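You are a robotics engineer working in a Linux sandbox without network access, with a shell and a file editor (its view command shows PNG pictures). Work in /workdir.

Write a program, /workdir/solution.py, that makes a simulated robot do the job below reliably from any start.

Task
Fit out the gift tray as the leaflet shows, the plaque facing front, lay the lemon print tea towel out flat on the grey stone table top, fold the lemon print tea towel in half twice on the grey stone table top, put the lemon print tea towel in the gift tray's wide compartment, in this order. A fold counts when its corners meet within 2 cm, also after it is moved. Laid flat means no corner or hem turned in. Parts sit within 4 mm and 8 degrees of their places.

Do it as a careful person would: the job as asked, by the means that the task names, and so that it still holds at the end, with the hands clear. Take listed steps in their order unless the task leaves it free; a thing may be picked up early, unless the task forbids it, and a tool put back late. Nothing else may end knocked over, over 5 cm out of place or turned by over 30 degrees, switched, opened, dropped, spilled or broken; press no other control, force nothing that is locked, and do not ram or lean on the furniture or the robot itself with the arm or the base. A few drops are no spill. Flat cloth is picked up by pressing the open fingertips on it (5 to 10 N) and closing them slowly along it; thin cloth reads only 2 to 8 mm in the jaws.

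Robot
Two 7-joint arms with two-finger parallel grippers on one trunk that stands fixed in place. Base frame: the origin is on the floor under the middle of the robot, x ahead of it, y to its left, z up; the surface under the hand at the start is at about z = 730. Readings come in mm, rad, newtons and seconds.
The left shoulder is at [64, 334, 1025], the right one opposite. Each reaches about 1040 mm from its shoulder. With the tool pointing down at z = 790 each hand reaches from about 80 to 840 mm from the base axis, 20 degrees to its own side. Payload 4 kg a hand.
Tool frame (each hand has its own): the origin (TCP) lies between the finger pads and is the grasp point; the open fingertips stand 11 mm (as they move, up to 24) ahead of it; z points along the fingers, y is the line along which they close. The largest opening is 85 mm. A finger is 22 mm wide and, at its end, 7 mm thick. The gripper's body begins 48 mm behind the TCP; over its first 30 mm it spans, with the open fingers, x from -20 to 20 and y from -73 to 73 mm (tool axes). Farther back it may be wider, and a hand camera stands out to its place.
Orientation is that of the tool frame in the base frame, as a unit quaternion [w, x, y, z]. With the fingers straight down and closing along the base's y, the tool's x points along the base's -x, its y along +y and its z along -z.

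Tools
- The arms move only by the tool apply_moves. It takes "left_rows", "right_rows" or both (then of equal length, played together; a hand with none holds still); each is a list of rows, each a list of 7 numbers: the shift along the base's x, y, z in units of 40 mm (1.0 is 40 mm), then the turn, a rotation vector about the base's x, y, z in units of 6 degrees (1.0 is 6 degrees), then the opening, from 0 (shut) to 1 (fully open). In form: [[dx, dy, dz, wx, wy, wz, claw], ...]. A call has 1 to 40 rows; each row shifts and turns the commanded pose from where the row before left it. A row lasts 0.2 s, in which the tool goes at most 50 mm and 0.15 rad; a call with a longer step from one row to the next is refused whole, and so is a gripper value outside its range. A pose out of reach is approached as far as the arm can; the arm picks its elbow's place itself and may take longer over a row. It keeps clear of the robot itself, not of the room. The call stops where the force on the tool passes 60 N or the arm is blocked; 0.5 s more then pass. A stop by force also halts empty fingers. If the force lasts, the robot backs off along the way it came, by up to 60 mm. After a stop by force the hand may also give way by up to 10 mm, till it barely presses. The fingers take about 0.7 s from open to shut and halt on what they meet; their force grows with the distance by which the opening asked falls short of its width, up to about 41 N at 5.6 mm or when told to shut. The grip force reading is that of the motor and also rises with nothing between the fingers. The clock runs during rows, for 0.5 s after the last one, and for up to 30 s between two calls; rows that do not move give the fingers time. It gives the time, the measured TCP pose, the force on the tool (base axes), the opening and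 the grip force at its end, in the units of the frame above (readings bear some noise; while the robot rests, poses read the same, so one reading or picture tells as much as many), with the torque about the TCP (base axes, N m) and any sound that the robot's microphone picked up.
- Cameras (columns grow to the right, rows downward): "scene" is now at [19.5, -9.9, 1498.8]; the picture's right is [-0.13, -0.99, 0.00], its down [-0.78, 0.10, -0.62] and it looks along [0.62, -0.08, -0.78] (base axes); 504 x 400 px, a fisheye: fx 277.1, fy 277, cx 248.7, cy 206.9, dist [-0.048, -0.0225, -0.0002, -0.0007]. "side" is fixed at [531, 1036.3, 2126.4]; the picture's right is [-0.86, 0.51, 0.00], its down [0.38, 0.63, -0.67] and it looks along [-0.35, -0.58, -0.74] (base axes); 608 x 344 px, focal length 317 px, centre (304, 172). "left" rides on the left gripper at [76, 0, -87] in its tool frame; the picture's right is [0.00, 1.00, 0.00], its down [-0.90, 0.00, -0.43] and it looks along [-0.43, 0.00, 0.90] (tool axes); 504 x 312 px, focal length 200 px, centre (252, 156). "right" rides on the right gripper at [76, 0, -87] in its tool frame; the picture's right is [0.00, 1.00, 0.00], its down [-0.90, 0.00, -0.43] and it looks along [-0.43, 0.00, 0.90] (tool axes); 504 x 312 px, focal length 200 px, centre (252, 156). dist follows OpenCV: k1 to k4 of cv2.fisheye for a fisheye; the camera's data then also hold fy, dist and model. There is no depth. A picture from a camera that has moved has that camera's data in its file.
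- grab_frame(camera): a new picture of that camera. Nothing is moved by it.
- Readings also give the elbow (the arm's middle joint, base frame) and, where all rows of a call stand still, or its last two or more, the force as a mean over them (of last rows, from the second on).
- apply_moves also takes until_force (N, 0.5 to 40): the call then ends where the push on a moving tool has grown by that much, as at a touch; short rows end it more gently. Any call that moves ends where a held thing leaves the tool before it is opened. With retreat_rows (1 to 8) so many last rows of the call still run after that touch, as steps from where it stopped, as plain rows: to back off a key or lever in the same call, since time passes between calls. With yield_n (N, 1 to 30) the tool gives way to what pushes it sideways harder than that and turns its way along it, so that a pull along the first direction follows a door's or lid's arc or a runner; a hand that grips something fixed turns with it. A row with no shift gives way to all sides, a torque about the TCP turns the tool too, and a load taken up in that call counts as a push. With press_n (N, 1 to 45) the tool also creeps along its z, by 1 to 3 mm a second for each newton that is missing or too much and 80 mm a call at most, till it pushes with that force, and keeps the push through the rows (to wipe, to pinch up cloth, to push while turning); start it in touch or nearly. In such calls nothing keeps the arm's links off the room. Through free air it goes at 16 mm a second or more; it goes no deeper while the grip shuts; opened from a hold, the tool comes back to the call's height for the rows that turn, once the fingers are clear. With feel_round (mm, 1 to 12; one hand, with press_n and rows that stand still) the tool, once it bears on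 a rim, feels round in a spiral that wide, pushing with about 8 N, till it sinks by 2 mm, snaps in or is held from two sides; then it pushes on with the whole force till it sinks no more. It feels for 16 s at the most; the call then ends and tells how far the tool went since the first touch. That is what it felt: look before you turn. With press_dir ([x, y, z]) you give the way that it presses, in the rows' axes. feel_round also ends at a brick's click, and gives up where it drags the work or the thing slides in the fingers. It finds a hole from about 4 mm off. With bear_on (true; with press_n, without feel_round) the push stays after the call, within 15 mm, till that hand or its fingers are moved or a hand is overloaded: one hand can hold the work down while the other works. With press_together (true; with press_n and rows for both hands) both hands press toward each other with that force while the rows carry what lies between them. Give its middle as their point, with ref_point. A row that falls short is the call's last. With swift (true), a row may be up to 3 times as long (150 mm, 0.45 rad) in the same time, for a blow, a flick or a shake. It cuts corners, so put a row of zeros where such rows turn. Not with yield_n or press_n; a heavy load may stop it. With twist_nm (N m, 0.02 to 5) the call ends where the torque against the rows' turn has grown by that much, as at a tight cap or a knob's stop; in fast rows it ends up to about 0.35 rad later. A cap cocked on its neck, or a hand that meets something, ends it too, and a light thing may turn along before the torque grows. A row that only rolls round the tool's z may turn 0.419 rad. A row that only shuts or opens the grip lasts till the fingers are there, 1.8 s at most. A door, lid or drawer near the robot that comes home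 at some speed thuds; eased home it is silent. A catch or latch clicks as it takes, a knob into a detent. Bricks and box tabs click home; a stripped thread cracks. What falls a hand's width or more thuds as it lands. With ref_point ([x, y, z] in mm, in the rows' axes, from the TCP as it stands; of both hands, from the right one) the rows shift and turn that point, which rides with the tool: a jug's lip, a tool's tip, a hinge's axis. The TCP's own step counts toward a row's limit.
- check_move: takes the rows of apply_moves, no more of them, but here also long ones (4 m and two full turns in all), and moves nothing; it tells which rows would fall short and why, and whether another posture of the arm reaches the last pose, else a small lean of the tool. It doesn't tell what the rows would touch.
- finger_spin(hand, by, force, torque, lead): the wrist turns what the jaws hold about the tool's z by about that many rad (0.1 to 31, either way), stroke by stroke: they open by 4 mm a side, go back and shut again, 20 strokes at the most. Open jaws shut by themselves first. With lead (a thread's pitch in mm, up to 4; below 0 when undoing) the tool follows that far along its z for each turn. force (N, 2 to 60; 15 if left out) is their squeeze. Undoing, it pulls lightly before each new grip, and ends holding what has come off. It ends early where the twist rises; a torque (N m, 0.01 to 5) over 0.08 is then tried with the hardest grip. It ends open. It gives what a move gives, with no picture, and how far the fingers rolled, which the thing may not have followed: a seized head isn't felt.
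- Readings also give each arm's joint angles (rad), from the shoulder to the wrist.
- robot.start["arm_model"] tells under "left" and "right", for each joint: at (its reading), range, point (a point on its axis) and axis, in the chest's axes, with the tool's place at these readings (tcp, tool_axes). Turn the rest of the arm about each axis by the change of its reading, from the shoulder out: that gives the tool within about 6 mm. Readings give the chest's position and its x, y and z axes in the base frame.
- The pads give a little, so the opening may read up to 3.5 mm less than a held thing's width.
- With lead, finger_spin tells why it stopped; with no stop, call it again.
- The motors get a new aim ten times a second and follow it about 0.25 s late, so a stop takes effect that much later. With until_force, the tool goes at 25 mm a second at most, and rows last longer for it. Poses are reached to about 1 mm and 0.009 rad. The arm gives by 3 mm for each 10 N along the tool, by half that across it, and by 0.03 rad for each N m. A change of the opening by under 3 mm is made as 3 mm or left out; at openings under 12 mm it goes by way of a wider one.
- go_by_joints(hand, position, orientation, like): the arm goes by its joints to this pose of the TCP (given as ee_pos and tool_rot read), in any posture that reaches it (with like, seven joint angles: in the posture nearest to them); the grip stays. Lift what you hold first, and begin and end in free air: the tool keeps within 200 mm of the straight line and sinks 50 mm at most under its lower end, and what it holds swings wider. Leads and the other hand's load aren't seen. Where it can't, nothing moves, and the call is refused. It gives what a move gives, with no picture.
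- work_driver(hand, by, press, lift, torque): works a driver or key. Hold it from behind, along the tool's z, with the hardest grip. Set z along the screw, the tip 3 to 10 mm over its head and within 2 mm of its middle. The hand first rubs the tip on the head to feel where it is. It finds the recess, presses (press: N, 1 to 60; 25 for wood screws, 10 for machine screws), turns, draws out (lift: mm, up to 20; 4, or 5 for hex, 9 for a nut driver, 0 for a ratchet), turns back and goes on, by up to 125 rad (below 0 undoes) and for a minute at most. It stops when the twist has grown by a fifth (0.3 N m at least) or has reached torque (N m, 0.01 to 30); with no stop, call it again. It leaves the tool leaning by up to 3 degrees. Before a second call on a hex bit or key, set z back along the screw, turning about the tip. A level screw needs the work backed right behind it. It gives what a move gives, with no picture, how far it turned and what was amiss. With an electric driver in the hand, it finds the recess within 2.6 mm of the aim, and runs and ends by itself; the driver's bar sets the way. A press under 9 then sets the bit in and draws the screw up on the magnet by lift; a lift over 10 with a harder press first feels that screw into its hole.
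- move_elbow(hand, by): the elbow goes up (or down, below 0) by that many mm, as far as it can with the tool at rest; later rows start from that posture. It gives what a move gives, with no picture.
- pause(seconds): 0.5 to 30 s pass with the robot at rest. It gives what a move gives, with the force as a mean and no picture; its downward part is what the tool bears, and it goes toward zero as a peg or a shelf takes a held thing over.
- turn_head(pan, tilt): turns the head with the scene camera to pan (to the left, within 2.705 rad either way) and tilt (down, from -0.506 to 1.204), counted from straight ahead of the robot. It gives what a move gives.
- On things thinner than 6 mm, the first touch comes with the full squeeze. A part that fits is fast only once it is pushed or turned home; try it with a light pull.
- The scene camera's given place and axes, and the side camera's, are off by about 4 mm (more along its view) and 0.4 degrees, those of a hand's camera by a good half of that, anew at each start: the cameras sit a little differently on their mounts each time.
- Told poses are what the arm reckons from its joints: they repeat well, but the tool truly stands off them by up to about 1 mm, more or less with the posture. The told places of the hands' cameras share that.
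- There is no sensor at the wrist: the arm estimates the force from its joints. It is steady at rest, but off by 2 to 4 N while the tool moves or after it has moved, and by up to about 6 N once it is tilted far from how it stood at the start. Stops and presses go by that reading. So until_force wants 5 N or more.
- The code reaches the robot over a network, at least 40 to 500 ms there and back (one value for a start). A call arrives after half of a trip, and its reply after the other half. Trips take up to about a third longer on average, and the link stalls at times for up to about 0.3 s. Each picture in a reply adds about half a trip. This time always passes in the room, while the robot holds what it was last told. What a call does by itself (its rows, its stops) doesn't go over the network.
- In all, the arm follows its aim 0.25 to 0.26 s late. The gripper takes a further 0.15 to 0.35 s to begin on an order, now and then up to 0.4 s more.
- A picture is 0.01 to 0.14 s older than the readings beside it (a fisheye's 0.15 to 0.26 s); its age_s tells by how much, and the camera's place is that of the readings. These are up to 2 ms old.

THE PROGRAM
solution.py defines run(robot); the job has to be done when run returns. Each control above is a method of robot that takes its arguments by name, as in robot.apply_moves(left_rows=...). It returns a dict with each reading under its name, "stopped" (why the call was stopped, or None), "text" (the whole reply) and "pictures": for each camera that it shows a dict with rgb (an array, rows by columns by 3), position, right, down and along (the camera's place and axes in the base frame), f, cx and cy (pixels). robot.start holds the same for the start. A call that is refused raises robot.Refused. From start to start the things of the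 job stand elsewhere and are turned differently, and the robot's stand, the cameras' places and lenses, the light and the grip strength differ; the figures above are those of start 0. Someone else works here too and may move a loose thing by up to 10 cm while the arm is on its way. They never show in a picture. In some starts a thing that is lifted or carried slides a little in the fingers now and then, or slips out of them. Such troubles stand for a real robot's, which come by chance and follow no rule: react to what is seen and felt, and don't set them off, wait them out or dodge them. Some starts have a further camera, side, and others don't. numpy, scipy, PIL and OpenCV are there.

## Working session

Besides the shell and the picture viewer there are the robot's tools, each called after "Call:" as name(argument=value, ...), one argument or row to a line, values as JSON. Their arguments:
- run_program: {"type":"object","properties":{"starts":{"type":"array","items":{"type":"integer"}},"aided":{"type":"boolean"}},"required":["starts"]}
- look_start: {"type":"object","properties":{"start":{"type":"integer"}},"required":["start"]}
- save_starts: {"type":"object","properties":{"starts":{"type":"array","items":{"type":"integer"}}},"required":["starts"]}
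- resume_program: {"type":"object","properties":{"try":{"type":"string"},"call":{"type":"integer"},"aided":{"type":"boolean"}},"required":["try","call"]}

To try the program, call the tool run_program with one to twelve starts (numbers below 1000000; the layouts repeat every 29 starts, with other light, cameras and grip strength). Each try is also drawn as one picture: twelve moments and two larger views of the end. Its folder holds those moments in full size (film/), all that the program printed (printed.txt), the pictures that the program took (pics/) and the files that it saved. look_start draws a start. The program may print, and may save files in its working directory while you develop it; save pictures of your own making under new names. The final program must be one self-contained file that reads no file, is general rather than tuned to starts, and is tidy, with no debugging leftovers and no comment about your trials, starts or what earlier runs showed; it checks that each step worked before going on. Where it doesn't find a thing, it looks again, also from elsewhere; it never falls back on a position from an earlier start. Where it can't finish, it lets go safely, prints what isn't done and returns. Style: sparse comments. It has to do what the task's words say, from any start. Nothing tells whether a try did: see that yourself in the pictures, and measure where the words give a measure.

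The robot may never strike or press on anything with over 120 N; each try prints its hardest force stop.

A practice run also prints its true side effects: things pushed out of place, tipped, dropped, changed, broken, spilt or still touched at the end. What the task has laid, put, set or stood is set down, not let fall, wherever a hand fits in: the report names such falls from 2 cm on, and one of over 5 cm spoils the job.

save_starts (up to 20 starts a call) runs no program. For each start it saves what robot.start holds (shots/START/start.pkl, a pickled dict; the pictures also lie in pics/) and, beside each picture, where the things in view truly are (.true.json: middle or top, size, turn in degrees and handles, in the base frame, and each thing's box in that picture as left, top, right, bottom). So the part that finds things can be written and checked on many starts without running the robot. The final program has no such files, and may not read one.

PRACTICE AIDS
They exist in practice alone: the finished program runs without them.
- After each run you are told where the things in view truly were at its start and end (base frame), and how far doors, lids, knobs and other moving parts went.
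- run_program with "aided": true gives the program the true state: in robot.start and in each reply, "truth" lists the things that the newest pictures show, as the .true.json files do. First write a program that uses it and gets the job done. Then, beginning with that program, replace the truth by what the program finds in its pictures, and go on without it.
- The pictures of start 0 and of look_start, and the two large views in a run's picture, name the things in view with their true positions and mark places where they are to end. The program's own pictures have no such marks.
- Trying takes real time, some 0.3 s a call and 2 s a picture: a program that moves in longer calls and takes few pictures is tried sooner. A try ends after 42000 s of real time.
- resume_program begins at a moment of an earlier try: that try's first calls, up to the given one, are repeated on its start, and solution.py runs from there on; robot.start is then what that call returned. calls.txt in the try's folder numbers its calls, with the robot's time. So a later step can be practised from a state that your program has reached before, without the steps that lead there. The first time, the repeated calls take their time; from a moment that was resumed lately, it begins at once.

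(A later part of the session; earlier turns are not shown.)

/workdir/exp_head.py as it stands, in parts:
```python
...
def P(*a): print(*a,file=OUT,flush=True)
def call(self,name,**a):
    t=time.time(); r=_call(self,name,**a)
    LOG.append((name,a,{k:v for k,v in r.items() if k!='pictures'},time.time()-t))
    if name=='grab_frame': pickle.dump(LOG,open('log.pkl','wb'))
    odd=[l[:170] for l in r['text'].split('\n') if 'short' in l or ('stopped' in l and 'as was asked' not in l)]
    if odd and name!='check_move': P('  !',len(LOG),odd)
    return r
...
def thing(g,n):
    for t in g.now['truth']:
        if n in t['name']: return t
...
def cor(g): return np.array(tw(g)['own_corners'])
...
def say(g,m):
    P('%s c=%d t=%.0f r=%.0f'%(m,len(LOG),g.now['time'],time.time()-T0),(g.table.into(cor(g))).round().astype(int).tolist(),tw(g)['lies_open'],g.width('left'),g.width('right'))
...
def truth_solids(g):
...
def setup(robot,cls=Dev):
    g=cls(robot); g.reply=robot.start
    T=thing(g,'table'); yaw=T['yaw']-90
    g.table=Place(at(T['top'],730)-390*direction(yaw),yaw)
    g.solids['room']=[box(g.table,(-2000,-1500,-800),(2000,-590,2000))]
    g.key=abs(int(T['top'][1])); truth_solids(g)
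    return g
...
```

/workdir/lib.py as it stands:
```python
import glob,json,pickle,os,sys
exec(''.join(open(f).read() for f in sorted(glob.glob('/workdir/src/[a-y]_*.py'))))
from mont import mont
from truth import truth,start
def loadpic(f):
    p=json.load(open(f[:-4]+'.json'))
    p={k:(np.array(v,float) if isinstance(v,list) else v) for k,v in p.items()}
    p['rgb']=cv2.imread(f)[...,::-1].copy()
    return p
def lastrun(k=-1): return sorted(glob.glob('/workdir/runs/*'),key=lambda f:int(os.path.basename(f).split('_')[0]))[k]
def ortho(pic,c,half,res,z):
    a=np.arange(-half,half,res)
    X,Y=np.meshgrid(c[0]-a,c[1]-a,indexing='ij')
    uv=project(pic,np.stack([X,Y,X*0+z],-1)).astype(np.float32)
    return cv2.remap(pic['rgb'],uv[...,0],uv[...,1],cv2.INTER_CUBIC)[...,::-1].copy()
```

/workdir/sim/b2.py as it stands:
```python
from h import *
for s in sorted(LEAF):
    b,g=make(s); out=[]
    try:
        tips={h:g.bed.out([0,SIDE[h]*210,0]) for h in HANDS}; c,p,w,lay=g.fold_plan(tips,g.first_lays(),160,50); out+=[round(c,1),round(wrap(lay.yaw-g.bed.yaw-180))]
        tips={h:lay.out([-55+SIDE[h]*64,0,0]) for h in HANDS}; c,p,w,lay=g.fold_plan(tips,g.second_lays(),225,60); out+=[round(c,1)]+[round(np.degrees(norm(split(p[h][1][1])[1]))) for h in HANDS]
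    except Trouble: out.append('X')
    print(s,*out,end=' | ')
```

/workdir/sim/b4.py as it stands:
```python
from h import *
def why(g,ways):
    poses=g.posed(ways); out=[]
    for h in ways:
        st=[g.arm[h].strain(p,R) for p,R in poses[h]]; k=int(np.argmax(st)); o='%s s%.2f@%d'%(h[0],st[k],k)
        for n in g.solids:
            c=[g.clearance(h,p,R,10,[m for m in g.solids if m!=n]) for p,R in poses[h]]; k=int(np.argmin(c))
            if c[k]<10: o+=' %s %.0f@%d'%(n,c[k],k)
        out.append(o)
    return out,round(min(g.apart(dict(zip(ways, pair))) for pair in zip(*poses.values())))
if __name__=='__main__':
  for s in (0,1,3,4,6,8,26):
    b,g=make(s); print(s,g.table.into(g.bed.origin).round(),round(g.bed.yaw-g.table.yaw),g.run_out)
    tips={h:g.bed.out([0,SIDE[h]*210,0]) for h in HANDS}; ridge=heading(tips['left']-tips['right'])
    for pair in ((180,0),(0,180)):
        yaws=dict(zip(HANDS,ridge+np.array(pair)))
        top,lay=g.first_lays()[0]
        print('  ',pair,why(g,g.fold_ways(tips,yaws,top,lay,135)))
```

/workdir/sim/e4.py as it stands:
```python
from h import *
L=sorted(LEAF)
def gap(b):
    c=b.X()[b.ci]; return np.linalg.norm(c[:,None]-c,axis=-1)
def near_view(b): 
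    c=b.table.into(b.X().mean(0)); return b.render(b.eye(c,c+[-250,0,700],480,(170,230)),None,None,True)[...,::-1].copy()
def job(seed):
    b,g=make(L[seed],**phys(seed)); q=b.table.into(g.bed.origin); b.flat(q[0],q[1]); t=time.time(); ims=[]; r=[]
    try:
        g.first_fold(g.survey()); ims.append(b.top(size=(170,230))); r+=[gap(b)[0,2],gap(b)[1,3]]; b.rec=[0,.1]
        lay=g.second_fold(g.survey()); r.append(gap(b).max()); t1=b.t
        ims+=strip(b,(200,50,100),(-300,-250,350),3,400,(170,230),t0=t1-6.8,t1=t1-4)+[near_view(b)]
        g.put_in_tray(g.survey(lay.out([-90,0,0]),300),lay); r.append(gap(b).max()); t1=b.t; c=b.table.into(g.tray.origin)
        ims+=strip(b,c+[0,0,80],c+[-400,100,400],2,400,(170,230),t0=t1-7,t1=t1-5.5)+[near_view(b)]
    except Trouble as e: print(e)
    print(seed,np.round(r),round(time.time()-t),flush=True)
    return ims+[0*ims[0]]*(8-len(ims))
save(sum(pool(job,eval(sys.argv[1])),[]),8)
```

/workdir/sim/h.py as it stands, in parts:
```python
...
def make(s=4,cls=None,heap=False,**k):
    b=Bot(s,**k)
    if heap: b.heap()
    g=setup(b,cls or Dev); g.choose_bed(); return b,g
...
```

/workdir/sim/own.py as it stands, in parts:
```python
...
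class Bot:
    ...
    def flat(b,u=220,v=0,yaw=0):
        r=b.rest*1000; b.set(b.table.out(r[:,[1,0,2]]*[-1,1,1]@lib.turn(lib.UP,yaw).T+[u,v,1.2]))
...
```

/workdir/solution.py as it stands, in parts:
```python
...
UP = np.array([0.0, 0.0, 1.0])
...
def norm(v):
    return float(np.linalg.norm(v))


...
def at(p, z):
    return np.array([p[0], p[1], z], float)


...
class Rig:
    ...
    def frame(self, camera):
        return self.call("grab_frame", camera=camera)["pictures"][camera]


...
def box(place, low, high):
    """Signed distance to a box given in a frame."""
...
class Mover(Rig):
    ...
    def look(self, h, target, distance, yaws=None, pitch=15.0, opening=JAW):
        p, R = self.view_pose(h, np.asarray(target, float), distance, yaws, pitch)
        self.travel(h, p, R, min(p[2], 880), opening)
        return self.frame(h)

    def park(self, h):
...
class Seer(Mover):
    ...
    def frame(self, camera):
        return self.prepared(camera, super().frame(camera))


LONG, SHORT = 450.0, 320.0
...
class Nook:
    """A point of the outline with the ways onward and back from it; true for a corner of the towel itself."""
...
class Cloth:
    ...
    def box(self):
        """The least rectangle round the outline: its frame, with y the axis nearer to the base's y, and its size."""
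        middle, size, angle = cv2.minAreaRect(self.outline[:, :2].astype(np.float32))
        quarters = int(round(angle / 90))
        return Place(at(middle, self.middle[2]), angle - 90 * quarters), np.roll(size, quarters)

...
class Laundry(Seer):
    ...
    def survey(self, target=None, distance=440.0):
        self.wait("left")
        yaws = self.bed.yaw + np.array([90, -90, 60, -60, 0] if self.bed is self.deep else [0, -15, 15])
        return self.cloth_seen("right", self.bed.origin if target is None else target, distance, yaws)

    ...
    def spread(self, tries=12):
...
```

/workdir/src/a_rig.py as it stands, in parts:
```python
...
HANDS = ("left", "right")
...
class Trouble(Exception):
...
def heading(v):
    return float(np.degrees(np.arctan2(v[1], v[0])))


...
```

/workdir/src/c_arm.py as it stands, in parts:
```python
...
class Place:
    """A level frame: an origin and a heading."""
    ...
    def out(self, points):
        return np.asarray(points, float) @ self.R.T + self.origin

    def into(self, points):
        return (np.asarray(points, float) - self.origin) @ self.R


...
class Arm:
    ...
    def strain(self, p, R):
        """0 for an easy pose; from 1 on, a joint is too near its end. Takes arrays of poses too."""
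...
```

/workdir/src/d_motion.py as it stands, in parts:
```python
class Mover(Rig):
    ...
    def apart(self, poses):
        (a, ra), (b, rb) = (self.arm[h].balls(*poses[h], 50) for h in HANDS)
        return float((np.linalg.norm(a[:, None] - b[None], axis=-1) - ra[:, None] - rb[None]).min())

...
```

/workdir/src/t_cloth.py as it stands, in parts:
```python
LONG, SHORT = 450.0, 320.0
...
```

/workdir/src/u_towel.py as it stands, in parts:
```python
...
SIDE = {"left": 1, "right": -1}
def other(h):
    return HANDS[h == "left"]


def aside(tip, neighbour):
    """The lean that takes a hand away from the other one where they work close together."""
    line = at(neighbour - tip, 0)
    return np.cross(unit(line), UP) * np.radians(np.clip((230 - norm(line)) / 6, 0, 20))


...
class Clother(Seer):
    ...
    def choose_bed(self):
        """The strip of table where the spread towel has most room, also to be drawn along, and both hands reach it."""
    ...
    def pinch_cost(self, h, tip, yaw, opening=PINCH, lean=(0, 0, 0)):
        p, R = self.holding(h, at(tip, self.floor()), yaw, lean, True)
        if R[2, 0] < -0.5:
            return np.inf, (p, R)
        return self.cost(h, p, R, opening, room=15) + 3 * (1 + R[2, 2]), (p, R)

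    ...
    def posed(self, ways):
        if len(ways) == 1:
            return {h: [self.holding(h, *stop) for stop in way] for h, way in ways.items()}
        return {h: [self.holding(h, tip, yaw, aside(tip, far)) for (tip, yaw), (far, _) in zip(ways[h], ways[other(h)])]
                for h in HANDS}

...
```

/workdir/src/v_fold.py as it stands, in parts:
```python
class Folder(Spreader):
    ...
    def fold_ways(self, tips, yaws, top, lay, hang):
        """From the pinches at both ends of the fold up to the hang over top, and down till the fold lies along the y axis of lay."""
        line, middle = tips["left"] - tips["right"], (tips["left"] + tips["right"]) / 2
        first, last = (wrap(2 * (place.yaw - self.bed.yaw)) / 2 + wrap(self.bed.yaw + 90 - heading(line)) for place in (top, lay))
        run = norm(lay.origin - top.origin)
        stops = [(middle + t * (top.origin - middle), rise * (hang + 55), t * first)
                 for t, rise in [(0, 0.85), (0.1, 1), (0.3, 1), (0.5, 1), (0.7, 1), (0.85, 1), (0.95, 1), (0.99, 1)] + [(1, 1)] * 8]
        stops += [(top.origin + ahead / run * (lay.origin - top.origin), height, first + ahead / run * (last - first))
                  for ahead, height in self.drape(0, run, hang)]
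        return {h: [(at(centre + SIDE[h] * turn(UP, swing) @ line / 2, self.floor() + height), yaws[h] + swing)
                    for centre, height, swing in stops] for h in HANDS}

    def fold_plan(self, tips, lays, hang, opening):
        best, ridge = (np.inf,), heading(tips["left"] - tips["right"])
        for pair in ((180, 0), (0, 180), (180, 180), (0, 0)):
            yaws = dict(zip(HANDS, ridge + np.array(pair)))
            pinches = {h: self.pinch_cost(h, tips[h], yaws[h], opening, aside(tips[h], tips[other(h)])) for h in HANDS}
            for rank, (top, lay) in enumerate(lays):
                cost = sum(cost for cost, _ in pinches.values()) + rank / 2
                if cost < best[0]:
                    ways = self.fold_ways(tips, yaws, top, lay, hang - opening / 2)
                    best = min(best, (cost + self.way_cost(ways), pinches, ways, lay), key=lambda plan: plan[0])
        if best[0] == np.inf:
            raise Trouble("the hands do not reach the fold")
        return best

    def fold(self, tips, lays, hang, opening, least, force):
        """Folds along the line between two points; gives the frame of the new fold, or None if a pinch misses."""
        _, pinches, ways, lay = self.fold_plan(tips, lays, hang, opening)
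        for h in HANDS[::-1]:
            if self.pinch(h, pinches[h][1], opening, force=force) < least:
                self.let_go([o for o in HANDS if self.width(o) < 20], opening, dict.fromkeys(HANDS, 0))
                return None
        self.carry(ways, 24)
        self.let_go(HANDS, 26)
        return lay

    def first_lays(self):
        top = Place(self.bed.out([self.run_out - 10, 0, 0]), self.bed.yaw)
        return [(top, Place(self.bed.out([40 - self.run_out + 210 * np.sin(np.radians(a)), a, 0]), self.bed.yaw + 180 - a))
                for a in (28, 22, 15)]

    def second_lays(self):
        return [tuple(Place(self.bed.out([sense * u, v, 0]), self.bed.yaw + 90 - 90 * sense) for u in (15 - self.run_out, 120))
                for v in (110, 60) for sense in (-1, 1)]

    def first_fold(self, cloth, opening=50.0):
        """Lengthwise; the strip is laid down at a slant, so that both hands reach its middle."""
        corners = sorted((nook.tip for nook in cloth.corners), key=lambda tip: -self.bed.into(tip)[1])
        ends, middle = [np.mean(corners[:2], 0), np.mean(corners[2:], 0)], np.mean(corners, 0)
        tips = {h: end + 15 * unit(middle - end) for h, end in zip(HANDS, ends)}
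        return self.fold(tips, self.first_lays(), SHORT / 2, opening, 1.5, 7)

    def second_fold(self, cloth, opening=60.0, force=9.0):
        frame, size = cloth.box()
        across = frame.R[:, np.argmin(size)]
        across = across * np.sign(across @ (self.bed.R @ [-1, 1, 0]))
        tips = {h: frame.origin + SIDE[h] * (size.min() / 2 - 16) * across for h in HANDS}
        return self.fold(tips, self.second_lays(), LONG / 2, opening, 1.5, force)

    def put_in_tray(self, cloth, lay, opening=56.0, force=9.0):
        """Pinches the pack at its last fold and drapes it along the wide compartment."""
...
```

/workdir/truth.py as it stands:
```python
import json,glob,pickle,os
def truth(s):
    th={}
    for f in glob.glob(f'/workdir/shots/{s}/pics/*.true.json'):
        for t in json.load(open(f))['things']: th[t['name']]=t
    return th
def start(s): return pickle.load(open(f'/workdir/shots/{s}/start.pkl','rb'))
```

```bash
cd /workdir/sim && cat > b5.py <<'E'
from b4 import *
for s in (0,4,11,15,26):
    b,g=make(s); print(s,g.table.into(g.bed.origin).round(),round(g.bed.yaw-g.table.yaw),g.run_out,g.bed.origin.round())
    for a in (28,40,-28):
      lay=Place(g.bed.out([40 - g.run_out + 210 * np.sin(np.radians(abs(a))), a, 0]), g.bed.yaw + 180 - a)
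      tips={h:lay.out([-55+SIDE[h]*64*np.sign(a),0,0]) for h in HANDS}; ridge=heading(tips['left']-tips['right'])
      for pair in ((180,0),(0,180)):
        yaws=dict(zip(HANDS,ridge+np.array(pair)))
        pc={h:g.pinch_cost(h,tips[h],yaws[h],60,aside(tips[h],tips[other(h)])) for h in HANDS}
        top,l=g.second_lays()[0]; poses=g.posed(g.fold_ways(tips,yaws,top,l,195))
        print('  ',a,pair,[(round(float(c),1),round(float(g.arm[h].strain(*p)),2)) for h,(c,p) in pc.items()],round(g.apart({h:pc[h][1] for h in HANDS})),[round(g.apart(dict(zip(HANDS, pair)))) for pair in zip(*poses.values())][:9])
E
OMP_NUM_THREADS=1 python b5.py 2>&1 | tail -50
```

```text
0 [225. -32.   0.] 0 225.0 [ 471. -397.  730.]
   28 (180, 0) [(0.2, 0.18), (0.2, 0.39)] -20 [-29, -26, 20, 17, 26, 38, 45, 48, 48]
   28 (0, 180) [(0.2, 0.18), (0.1, 0.0)] 33 [-3, 26, 112, 114, 111, 110, 110, 110, 110]
   40 (180, 0) [(0.1, 0.0), (0.2, 0.47)] -17 [-18, -10, 17, 21, 30, 42, 45, 48, 48]
   40 (0, 180) [(0.4, 0.49), (0.1, 0.0)] 75 [62, 112, 114, 113, 110, 110, 110, 110, 110]
   -28 (180, 0) [(inf, 3.85), (0.3, 0.46)] -33 [43, 46, 48, 45, 46, 45, 47, 48, 48]
   -28 (0, 180) [(inf, 3.85), (0.3, 0.46)] 45 [110, 110, 110, 110, 110, 110, 110, 110, 110]
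4 [205.   8.   0.] 0 195.0 [ 435. -399.  730.]
   28 (180, 0) [(0.3, 0.36), (0.1, 0.21)] -18 [-36, -29, -12, 7, 11, 20, 24, 23, 27]
   28 (0, 180) [(0.3, 0.36), (0.1, 0.0)] 22 [-17, 13, 111, 114, 112, 110, 110, 110, 110]
   40 (180, 0) [(0.1, 0.0), (0.3, 0.48)] -18 [-22, -17, 12, 12, 16, 20, 24, 23, 27]
   40 (0, 180) [(0.2, 0.33), (0.1, 0.0)] 64 [32, 98, 113, 113, 111, 110, 110, 110, 110]
   -28 (180, 0) [(inf, 3.74), (0.2, 0.42)] -33 [41, 45, 39, 36, 32, 30, 27, 27, 27]
   -28 (0, 180) [(inf, 3.74), (0.2, 0.42)] 79 [110, 110, 110, 110, 110, 110, 110, 110, 110]
11 [233.  24.   0.] 0 222.5 [ 427. -460.  730.]
   28 (180, 0) [(0.4, 0.44), (0.1, 0.0)] -11 [-25, -25, -6, 37, 45, 52, 63, 62, 66]
   28 (0, 180) [(0.4, 0.44), (0.1, 0.0)] 4 [-6, 22, 113, 114, 111, 110, 110, 110, 110]
   40 (180, 0) [(0.3, 0.31), (0.2, 0.36)] -11 [-19, -11, 37, 41, 49, 56, 63, 66, 66]
   40 (0, 180) [(0.4, 0.45), (0.1, 0.0)] 55 [58, 106, 115, 112, 111, 110, 110, 110, 110]
   -28 (180, 0) [(inf, 4.91), (0.3, 0.49)] -24 [58, 61, 59, 61, 63, 62, 65, 66, 66]
   -28 (0, 180) [(inf, 4.91), (0.3, 0.49)] 9 [110, 111, 110, 110, 110, 110, 110, 110, 110]
15 [228. -16.   0.] 0 227.5 [ 442. -356.  730.]
   28 (180, 0) [(0.1, 0.0), (0.2, 0.45)] -17 [-19, -16, 7, 7, 20, 32, 38, 41, 41]
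   28 (0, 180) [(0.1, 0.0), (0.1, 0.0)] 52 [20, 72, 113, 112, 110, 110, 110, 110, 110]
   40 (180, 0) [(0.1, 0.0), (0.2, 0.45)] -20 [42, 7, 7, 11, 24, 31, 38, 41, 41]
   40 (0, 180) [(0.4, 0.42), (0.1, 0.0)] 108 [111, 113, 114, 111, 110, 110, 110, 110, 110]
   -28 (180, 0) [(inf, 2.24), (0.2, 0.47)] -79 [28, 31, 33, 34, 39, 38, 40, 41, 41]
   -28 (0, 180) [(inf, 2.24), (0.3, 0.52)] -79 [109, 109, 110, 110, 110, 110, 110, 110, 110]
26 [232.  16.   0.] 0 222.5 [ 423. -425.  730.]
   28 (180, 0) [(0.2, 0.27), (0.1, 0.11)] -20 [-32, -27, 33, 22, 31, 38, 45, 48, 48]
   28 (0, 180) [(0.2, 0.27), (0.1, 0.0)] 13 [-16, 21, 112, 114, 111, 110, 110, 110, 110]
   40 (180, 0) [(0.1, 0.0), (0.3, 0.5)] -17 [-18, -12, 22, 26, 35, 42, 45, 48, 48]
   40 (0, 180) [(0.4, 0.45), (0.1, 0.0)] 61 [56, 112, 114, 113, 110, 110, 110, 110, 110]
   -28 (180, 0) [(inf, 3.95), (0.2, 0.46)] -29 [47, 50, 48, 45, 46, 49, 47, 48, 48]
   -28 (0, 180) [(inf, 3.95), (0.2, 0.46)] -3 [110, 110, 110, 110, 110, 110, 110, 110, 110]
```

```bash
cd /workdir && python - <<'E'
s=open('src/v_fold.py').read()
s=s.replace("[(0, 0.85), (0.1, 1), (0.3, 1), (0.5, 1), (0.7, 1), (0.85, 1), (0.95, 1), (0.99, 1)]","[(0.03, 0.5), (0.15, 0.85), (0.3, 1), (0.5, 1), (0.7, 1), (0.85, 1), (0.95, 1), (0.99, 1)]")
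s=s.replace('''        return [(top, Place(self.bed.out([40 - self.run_out + 210 * np.sin(np.radians(a)), a, 0]), self.bed.yaw + 180 - a))
                for a in (28, 22, 15)]
''','''        lays = [Place(self.bed.out([40 - self.run_out + 210 * np.sin(np.radians(a)), 28, 0]), self.bed.yaw + 180 - a)
                for a in (28, 22, 34, 40, 15)]
        next_cost = lambda lay: self.fold_plan({h: lay.out([SIDE[h] * 64 - 55, 0, 0]) for h in HANDS}, self.second_lays(), LONG / 2, 60)[0]
        return [(top, lay) for lay in sorted(lays, key=lambda lay: max(next_cost(lay), 0.9))]
''')
s=s.replace('''        if best[0] == np.inf:
            raise Trouble("the hands do not reach the fold")
        return best
''','''        return best
''')
s=s.replace("best, ridge = (np.inf,), heading","best, ridge = (np.inf, None, None, None), heading")
s=s.replace('''            for rank, (top, lay) in enumerate(lays):
                cost = sum(cost for cost, _ in pinches.values()) + rank / 2
''','''            gap = self.apart({h: pose for h, (_, pose) in pinches.items()})
            for rank, (top, lay) in enumerate(lays if gap > 20 else []):
                cost = sum(cost for cost, _ in pinches.values()) + rank / 2 + 2 * max(0, 1 - gap / 60)
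''')
s=s.replace('''        _, pinches, ways, lay = self.fold_plan(tips, lays, hang, opening)
''','''        cost, pinches, ways, lay = self.fold_plan(tips, lays, hang, opening)
        if cost == np.inf:
            raise Trouble("the hands do not reach the fold")
''')
open('src/v_fold.py','w').write(s)
E
cd sim; time OMP_NUM_THREADS=1 python b2.py 2>&1 | tail -30
```

```text
0 0.3 -40 0.8 17 17 | 1 1.6 -28 0.5 17 17 | 3 0.2 -28 0.3 17 17 | 4 0.3 -40 1.0 17 17 | 6 0.2 -28 0.5 17 17 | 7 0.2 -28 0.8 17 17 | 8 0.2 -28 0.5 17 17 | 10 0.2 -28 0.5 17 17 | 11 0.4 -40 1.5 23 17 | 12 0.6 -28 0.8 17 17 | 13 0.1 -28 0.6 17 17 | 14 0.2 -28 0.8 17 17 | 15 4.9 -40 0.6 17 17 | 16 0.2 -28 0.8 17 17 | 17 0.2 -28 0.7 17 17 | 18 0.2 -28 0.4 17 17 | 19 0.3 -40 0.7 17 17 | 21 0.2 -28 0.5 17 17 | 22 0.3 -40 0.6 17 17 | 24 0.2 -40 0.9 17 17 | 26 0.3 -40 1.1 17 17 | 27 0.2 -28 0.5 17 17 | 
real	0m22.751s
user	0m22.653s
sys	0m0.084s
```

```bash
cd /workdir/sim && time OMP_NUM_THREADS=1 timeout 500 python e4.py '[0,1,3,8]' 2>&1 | tail -20
```

```text
    g.put_in_tray(g.survey(lay.out([-90,0,0]),300),lay); r.append(gap(b).max()); t1=b.t; c=b.table.into(g.tray.origin)
                           ^^^^^^^
AttributeError: 'NoneType' object has no attribute 'out'
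"""

The above exception was the direct cause of the following exception:

Traceback (most recent call last):
  File "/workdir/sim/e4.py", line 18, in <module>
    save(sum(pool(job,eval(sys.argv[1])),[]),8)
             ~~~~^^^^^^^^^^^^^^^^^^^^^^^
  File "/workdir/sim/h.py", line 16, in pool
    with mp.get_context('fork').Pool(2) as p: return p.map(f,jobs,1)
                                                     ~~~~~^^^^^^^^^^
AttributeError: 'NoneType' object has no attribute 'out'
real	1m57.728s
user	3m12.163s
sys	0m0.438s
```

```bash
cd /tmp && ls -dt own* | head -3; for d in $(ls -dt own* | head -1); do cat $d/out.txt | sed 's/\[\[.*\]\]//' | tail -70; done
```

```text
own2197
own2178
own2160
S1r a=1.00 n=4 [313, 443, 314, 445] [3, 3, 2, 3] hem=1.00 c=5 t=14 r=1  1.0 85.0 85.0
S1r a=0.99 n=4 [313, 443, 314, 444] [4, 3, 3, 2] hem=1.00 c=5 t=15 r=1  1.0 85.0 85.0
   pinch right 2.9 lean 0 z 732 c=8
   pinch right 2.9 lean 0 z 732 c=8
   pinch left 2.9 lean 0 z 732 c=11
   pinch left 2.9 lean 0 z 732 c=11
   carried [2.9, 2.9] span 414 
   carried [2.9, 2.9] span 414 
S2r a=0.50 n=2 c=20 t=54 r=22  0.5 85.0 85.0
S2r a=0.35 n=1 c=18 t=53 r=28  0.31 85.0 85.0
   pinch right 2.9 lean 17 z 735 c=23
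   pinch right 0.0 lean 10 z 733 c=21
S1r a=1.00 n=4 [313, 445, 311, 445] [3, 3, 3, 2] hem=1.00 c=28 t=14 r=43  1.0 85.0 85.0
   pinch right 2.9 lean 0 z 732 c=31
   pinch left 2.9 lean 17 z 735 c=26
   pinch left 2.9 lean 0 z 732 c=34
   carried [2.9, 2.9] span 415 
S2r a=0.51 n=2 c=41 t=49 r=63  0.5 85.0 85.0
   carried [2.9, 2.9] span 129 
S1r a=0.99 n=4 [311, 443, 313, 445] [4, 3, 3, 3] hem=1.00 c=46 t=14 r=64  1.0 85.0 85.0
   pinch right 2.9 lean 0 z 732 c=49
   pinch left 2.9 lean 0 z 732 c=52
S3r a=0.28 n=1 c=35 t=94 r=76  0.24 85.0 85.0
   carried [2.9, 2.9] span 414 
S2r a=0.50 n=2 c=61 t=56 r=86  0.48 85.0 85.0
   pinch right 2.9 lean 17 z 735 c=64
   pinch left 2.9 lean 23 z 736 c=67
   carry failed the towel slips out of the fingers
   carried [0.0, 2.9] span 127 
```

```bash
cd /workdir && cat > x1.py <<'E'
def gaps(g):
    c=cor(g); return sorted(round(norm(c[i]-c[j])) for i in range(4) for j in range(i))
class X(Dev):
    snap=False
    def carry(s,ways,*a,**k):
        if not s.snap: return super().carry(ways,*a,**k)
        w=next(iter(ways.values())); n=max(i for i in range(1,len(w)) if norm(w[i][0]-w[i-1][0])<.01)
        s.gaze(np.mean([x[n][0] for x in ways.values()],0)-100*UP)
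        super().carry({h:x[:n-2] for h,x in ways.items()},*a,**k); s.frame('scene'); say(s,'HANG')
        r=super().carry({h:x[n:] for h,x in ways.items()},*a,**k); s.frame('scene'); say(s,'LAID'); return r
    def gaze(s,p):
        d=p-[20,0,1499]; s.call('turn_head',pan=float(np.arctan2(d[1],d[0])),tilt=float(np.arctan2(-d[2],norm(d[:2]))))
    def plans(s,cloth):
        if s.now['time']>350: raise TimeoutError
        return super().plans(cloth)
@guarded
def run(robot):
    g=setup(robot,X)
    g.unslide=g.key%2; g.opening=(46,52)[g.key//2%2]
    g.park('left'); g.park('right'); g.gaze(g.table.out([300,0,0])); g.frame('scene'); truth_solids(g)
    try:
        g.look('right',g.tray.origin+30*UP,360); g.look('right',g.tray.out([98,0,30]),190)
        g.look('right',at(thing(g,'cup board')['centre'],750),340)
    except Trouble as e: P(e)
    g.choose_bed(); P('key',g.key,'unslide',g.unslide,g.opening,'bed',g.table.into(g.bed.origin)[:2].round().tolist(),round(g.bed.yaw-g.table.yaw),g.run_out)
    try: cloth=g.spread(9); P('FLAT')
    except TimeoutError:
        cloth=g.last; P('NOT FLAT')
        if cloth.area<.85*LONG*SHORT: return
        f,z=cloth.box(); cloth.corners=[Nook(0,f.out([a*z[0]/2,b*z[1]/2,0]),UP,UP,True) for a in (1,-1) for b in (1,-1)]
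    g.snap=True
    for k in range(2):
        if g.first_fold(cloth): break
    cloth=g.survey(); P('FOLD1',cloth.box()[1].round(),gaps(g))
    op,f=((60,9),(76,9),(60,18))[g.key%3]
    for k in range(2):
        lay=g.second_fold(cloth,op,f)
        if lay: break
    cloth=g.survey(lay.out([-90,0,0]),300); P('FOLD2',op,f,cloth.box()[1].round(),gaps(g))
    op,f=((56,9),(56,18))[g.key//3%2]
    for k in range(2):
        if g.put_in_tray(cloth,lay,op,f): break
    g.look('right',g.tray.origin,330); say(g,'END'); P('TRAY',op,f,gaps(g))
E
cat src/[a-y]_*.py exp_head.py x1.py > solution.py
cat > sim/x.py <<'E'
import own,os,sys,time
from own import *
os.makedirs('/tmp/x',exist_ok=True); os.chdir('/tmp/x')
LEAF=pickle.load(open('/workdir/leaflets.pkl','rb'))
exec(open('/workdir/solution.py').read())
b=Bot(int(sys.argv[1]),nx=17,ny=13,young=1e6); b.flat(225,0); run(b); os.system("sed 's/\\[\\[.*\\]\\]//' out.txt")
E
cd sim; OMP_NUM_THREADS=1 timeout 300 python x.py 3 2>&1 | tail -40
```

```text
key 174 unslide 0 52 bed [225.0, -0.0] 0 215.0
S1r a=1.00 n=4 [313, 443, 314, 445] [3, 3, 3, 3] hem=1.00 c=15 t=36 r=1  1.0 85.0 85.0
FLAT
   pinch right 2.9 lean 0 z 732 c=18
   pinch left 2.9 lean 0 z 732 c=21
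   carried [2.9, 2.9] span 414 
HANG c=24 t=57 r=10  0.14 2.9 2.9
   carried [2.9, 2.9] span 414 
LAID c=26 t=62 r=17  0.47 2.9 2.9
S2r a=0.23 n=0 c=33 t=77 r=26  0.35 85.0 85.0
FOLD1 [311. 155.] [46, 55, 381, 381, 420, 422]
Traceback (most recent call last):
  File "<string>", line 1249, in run
  File "<string>", line 1290, in run
  File "<string>", line 1145, in second_fold
  File "<string>", line 1113, in fold
Trouble: the hands do not reach the fold
```

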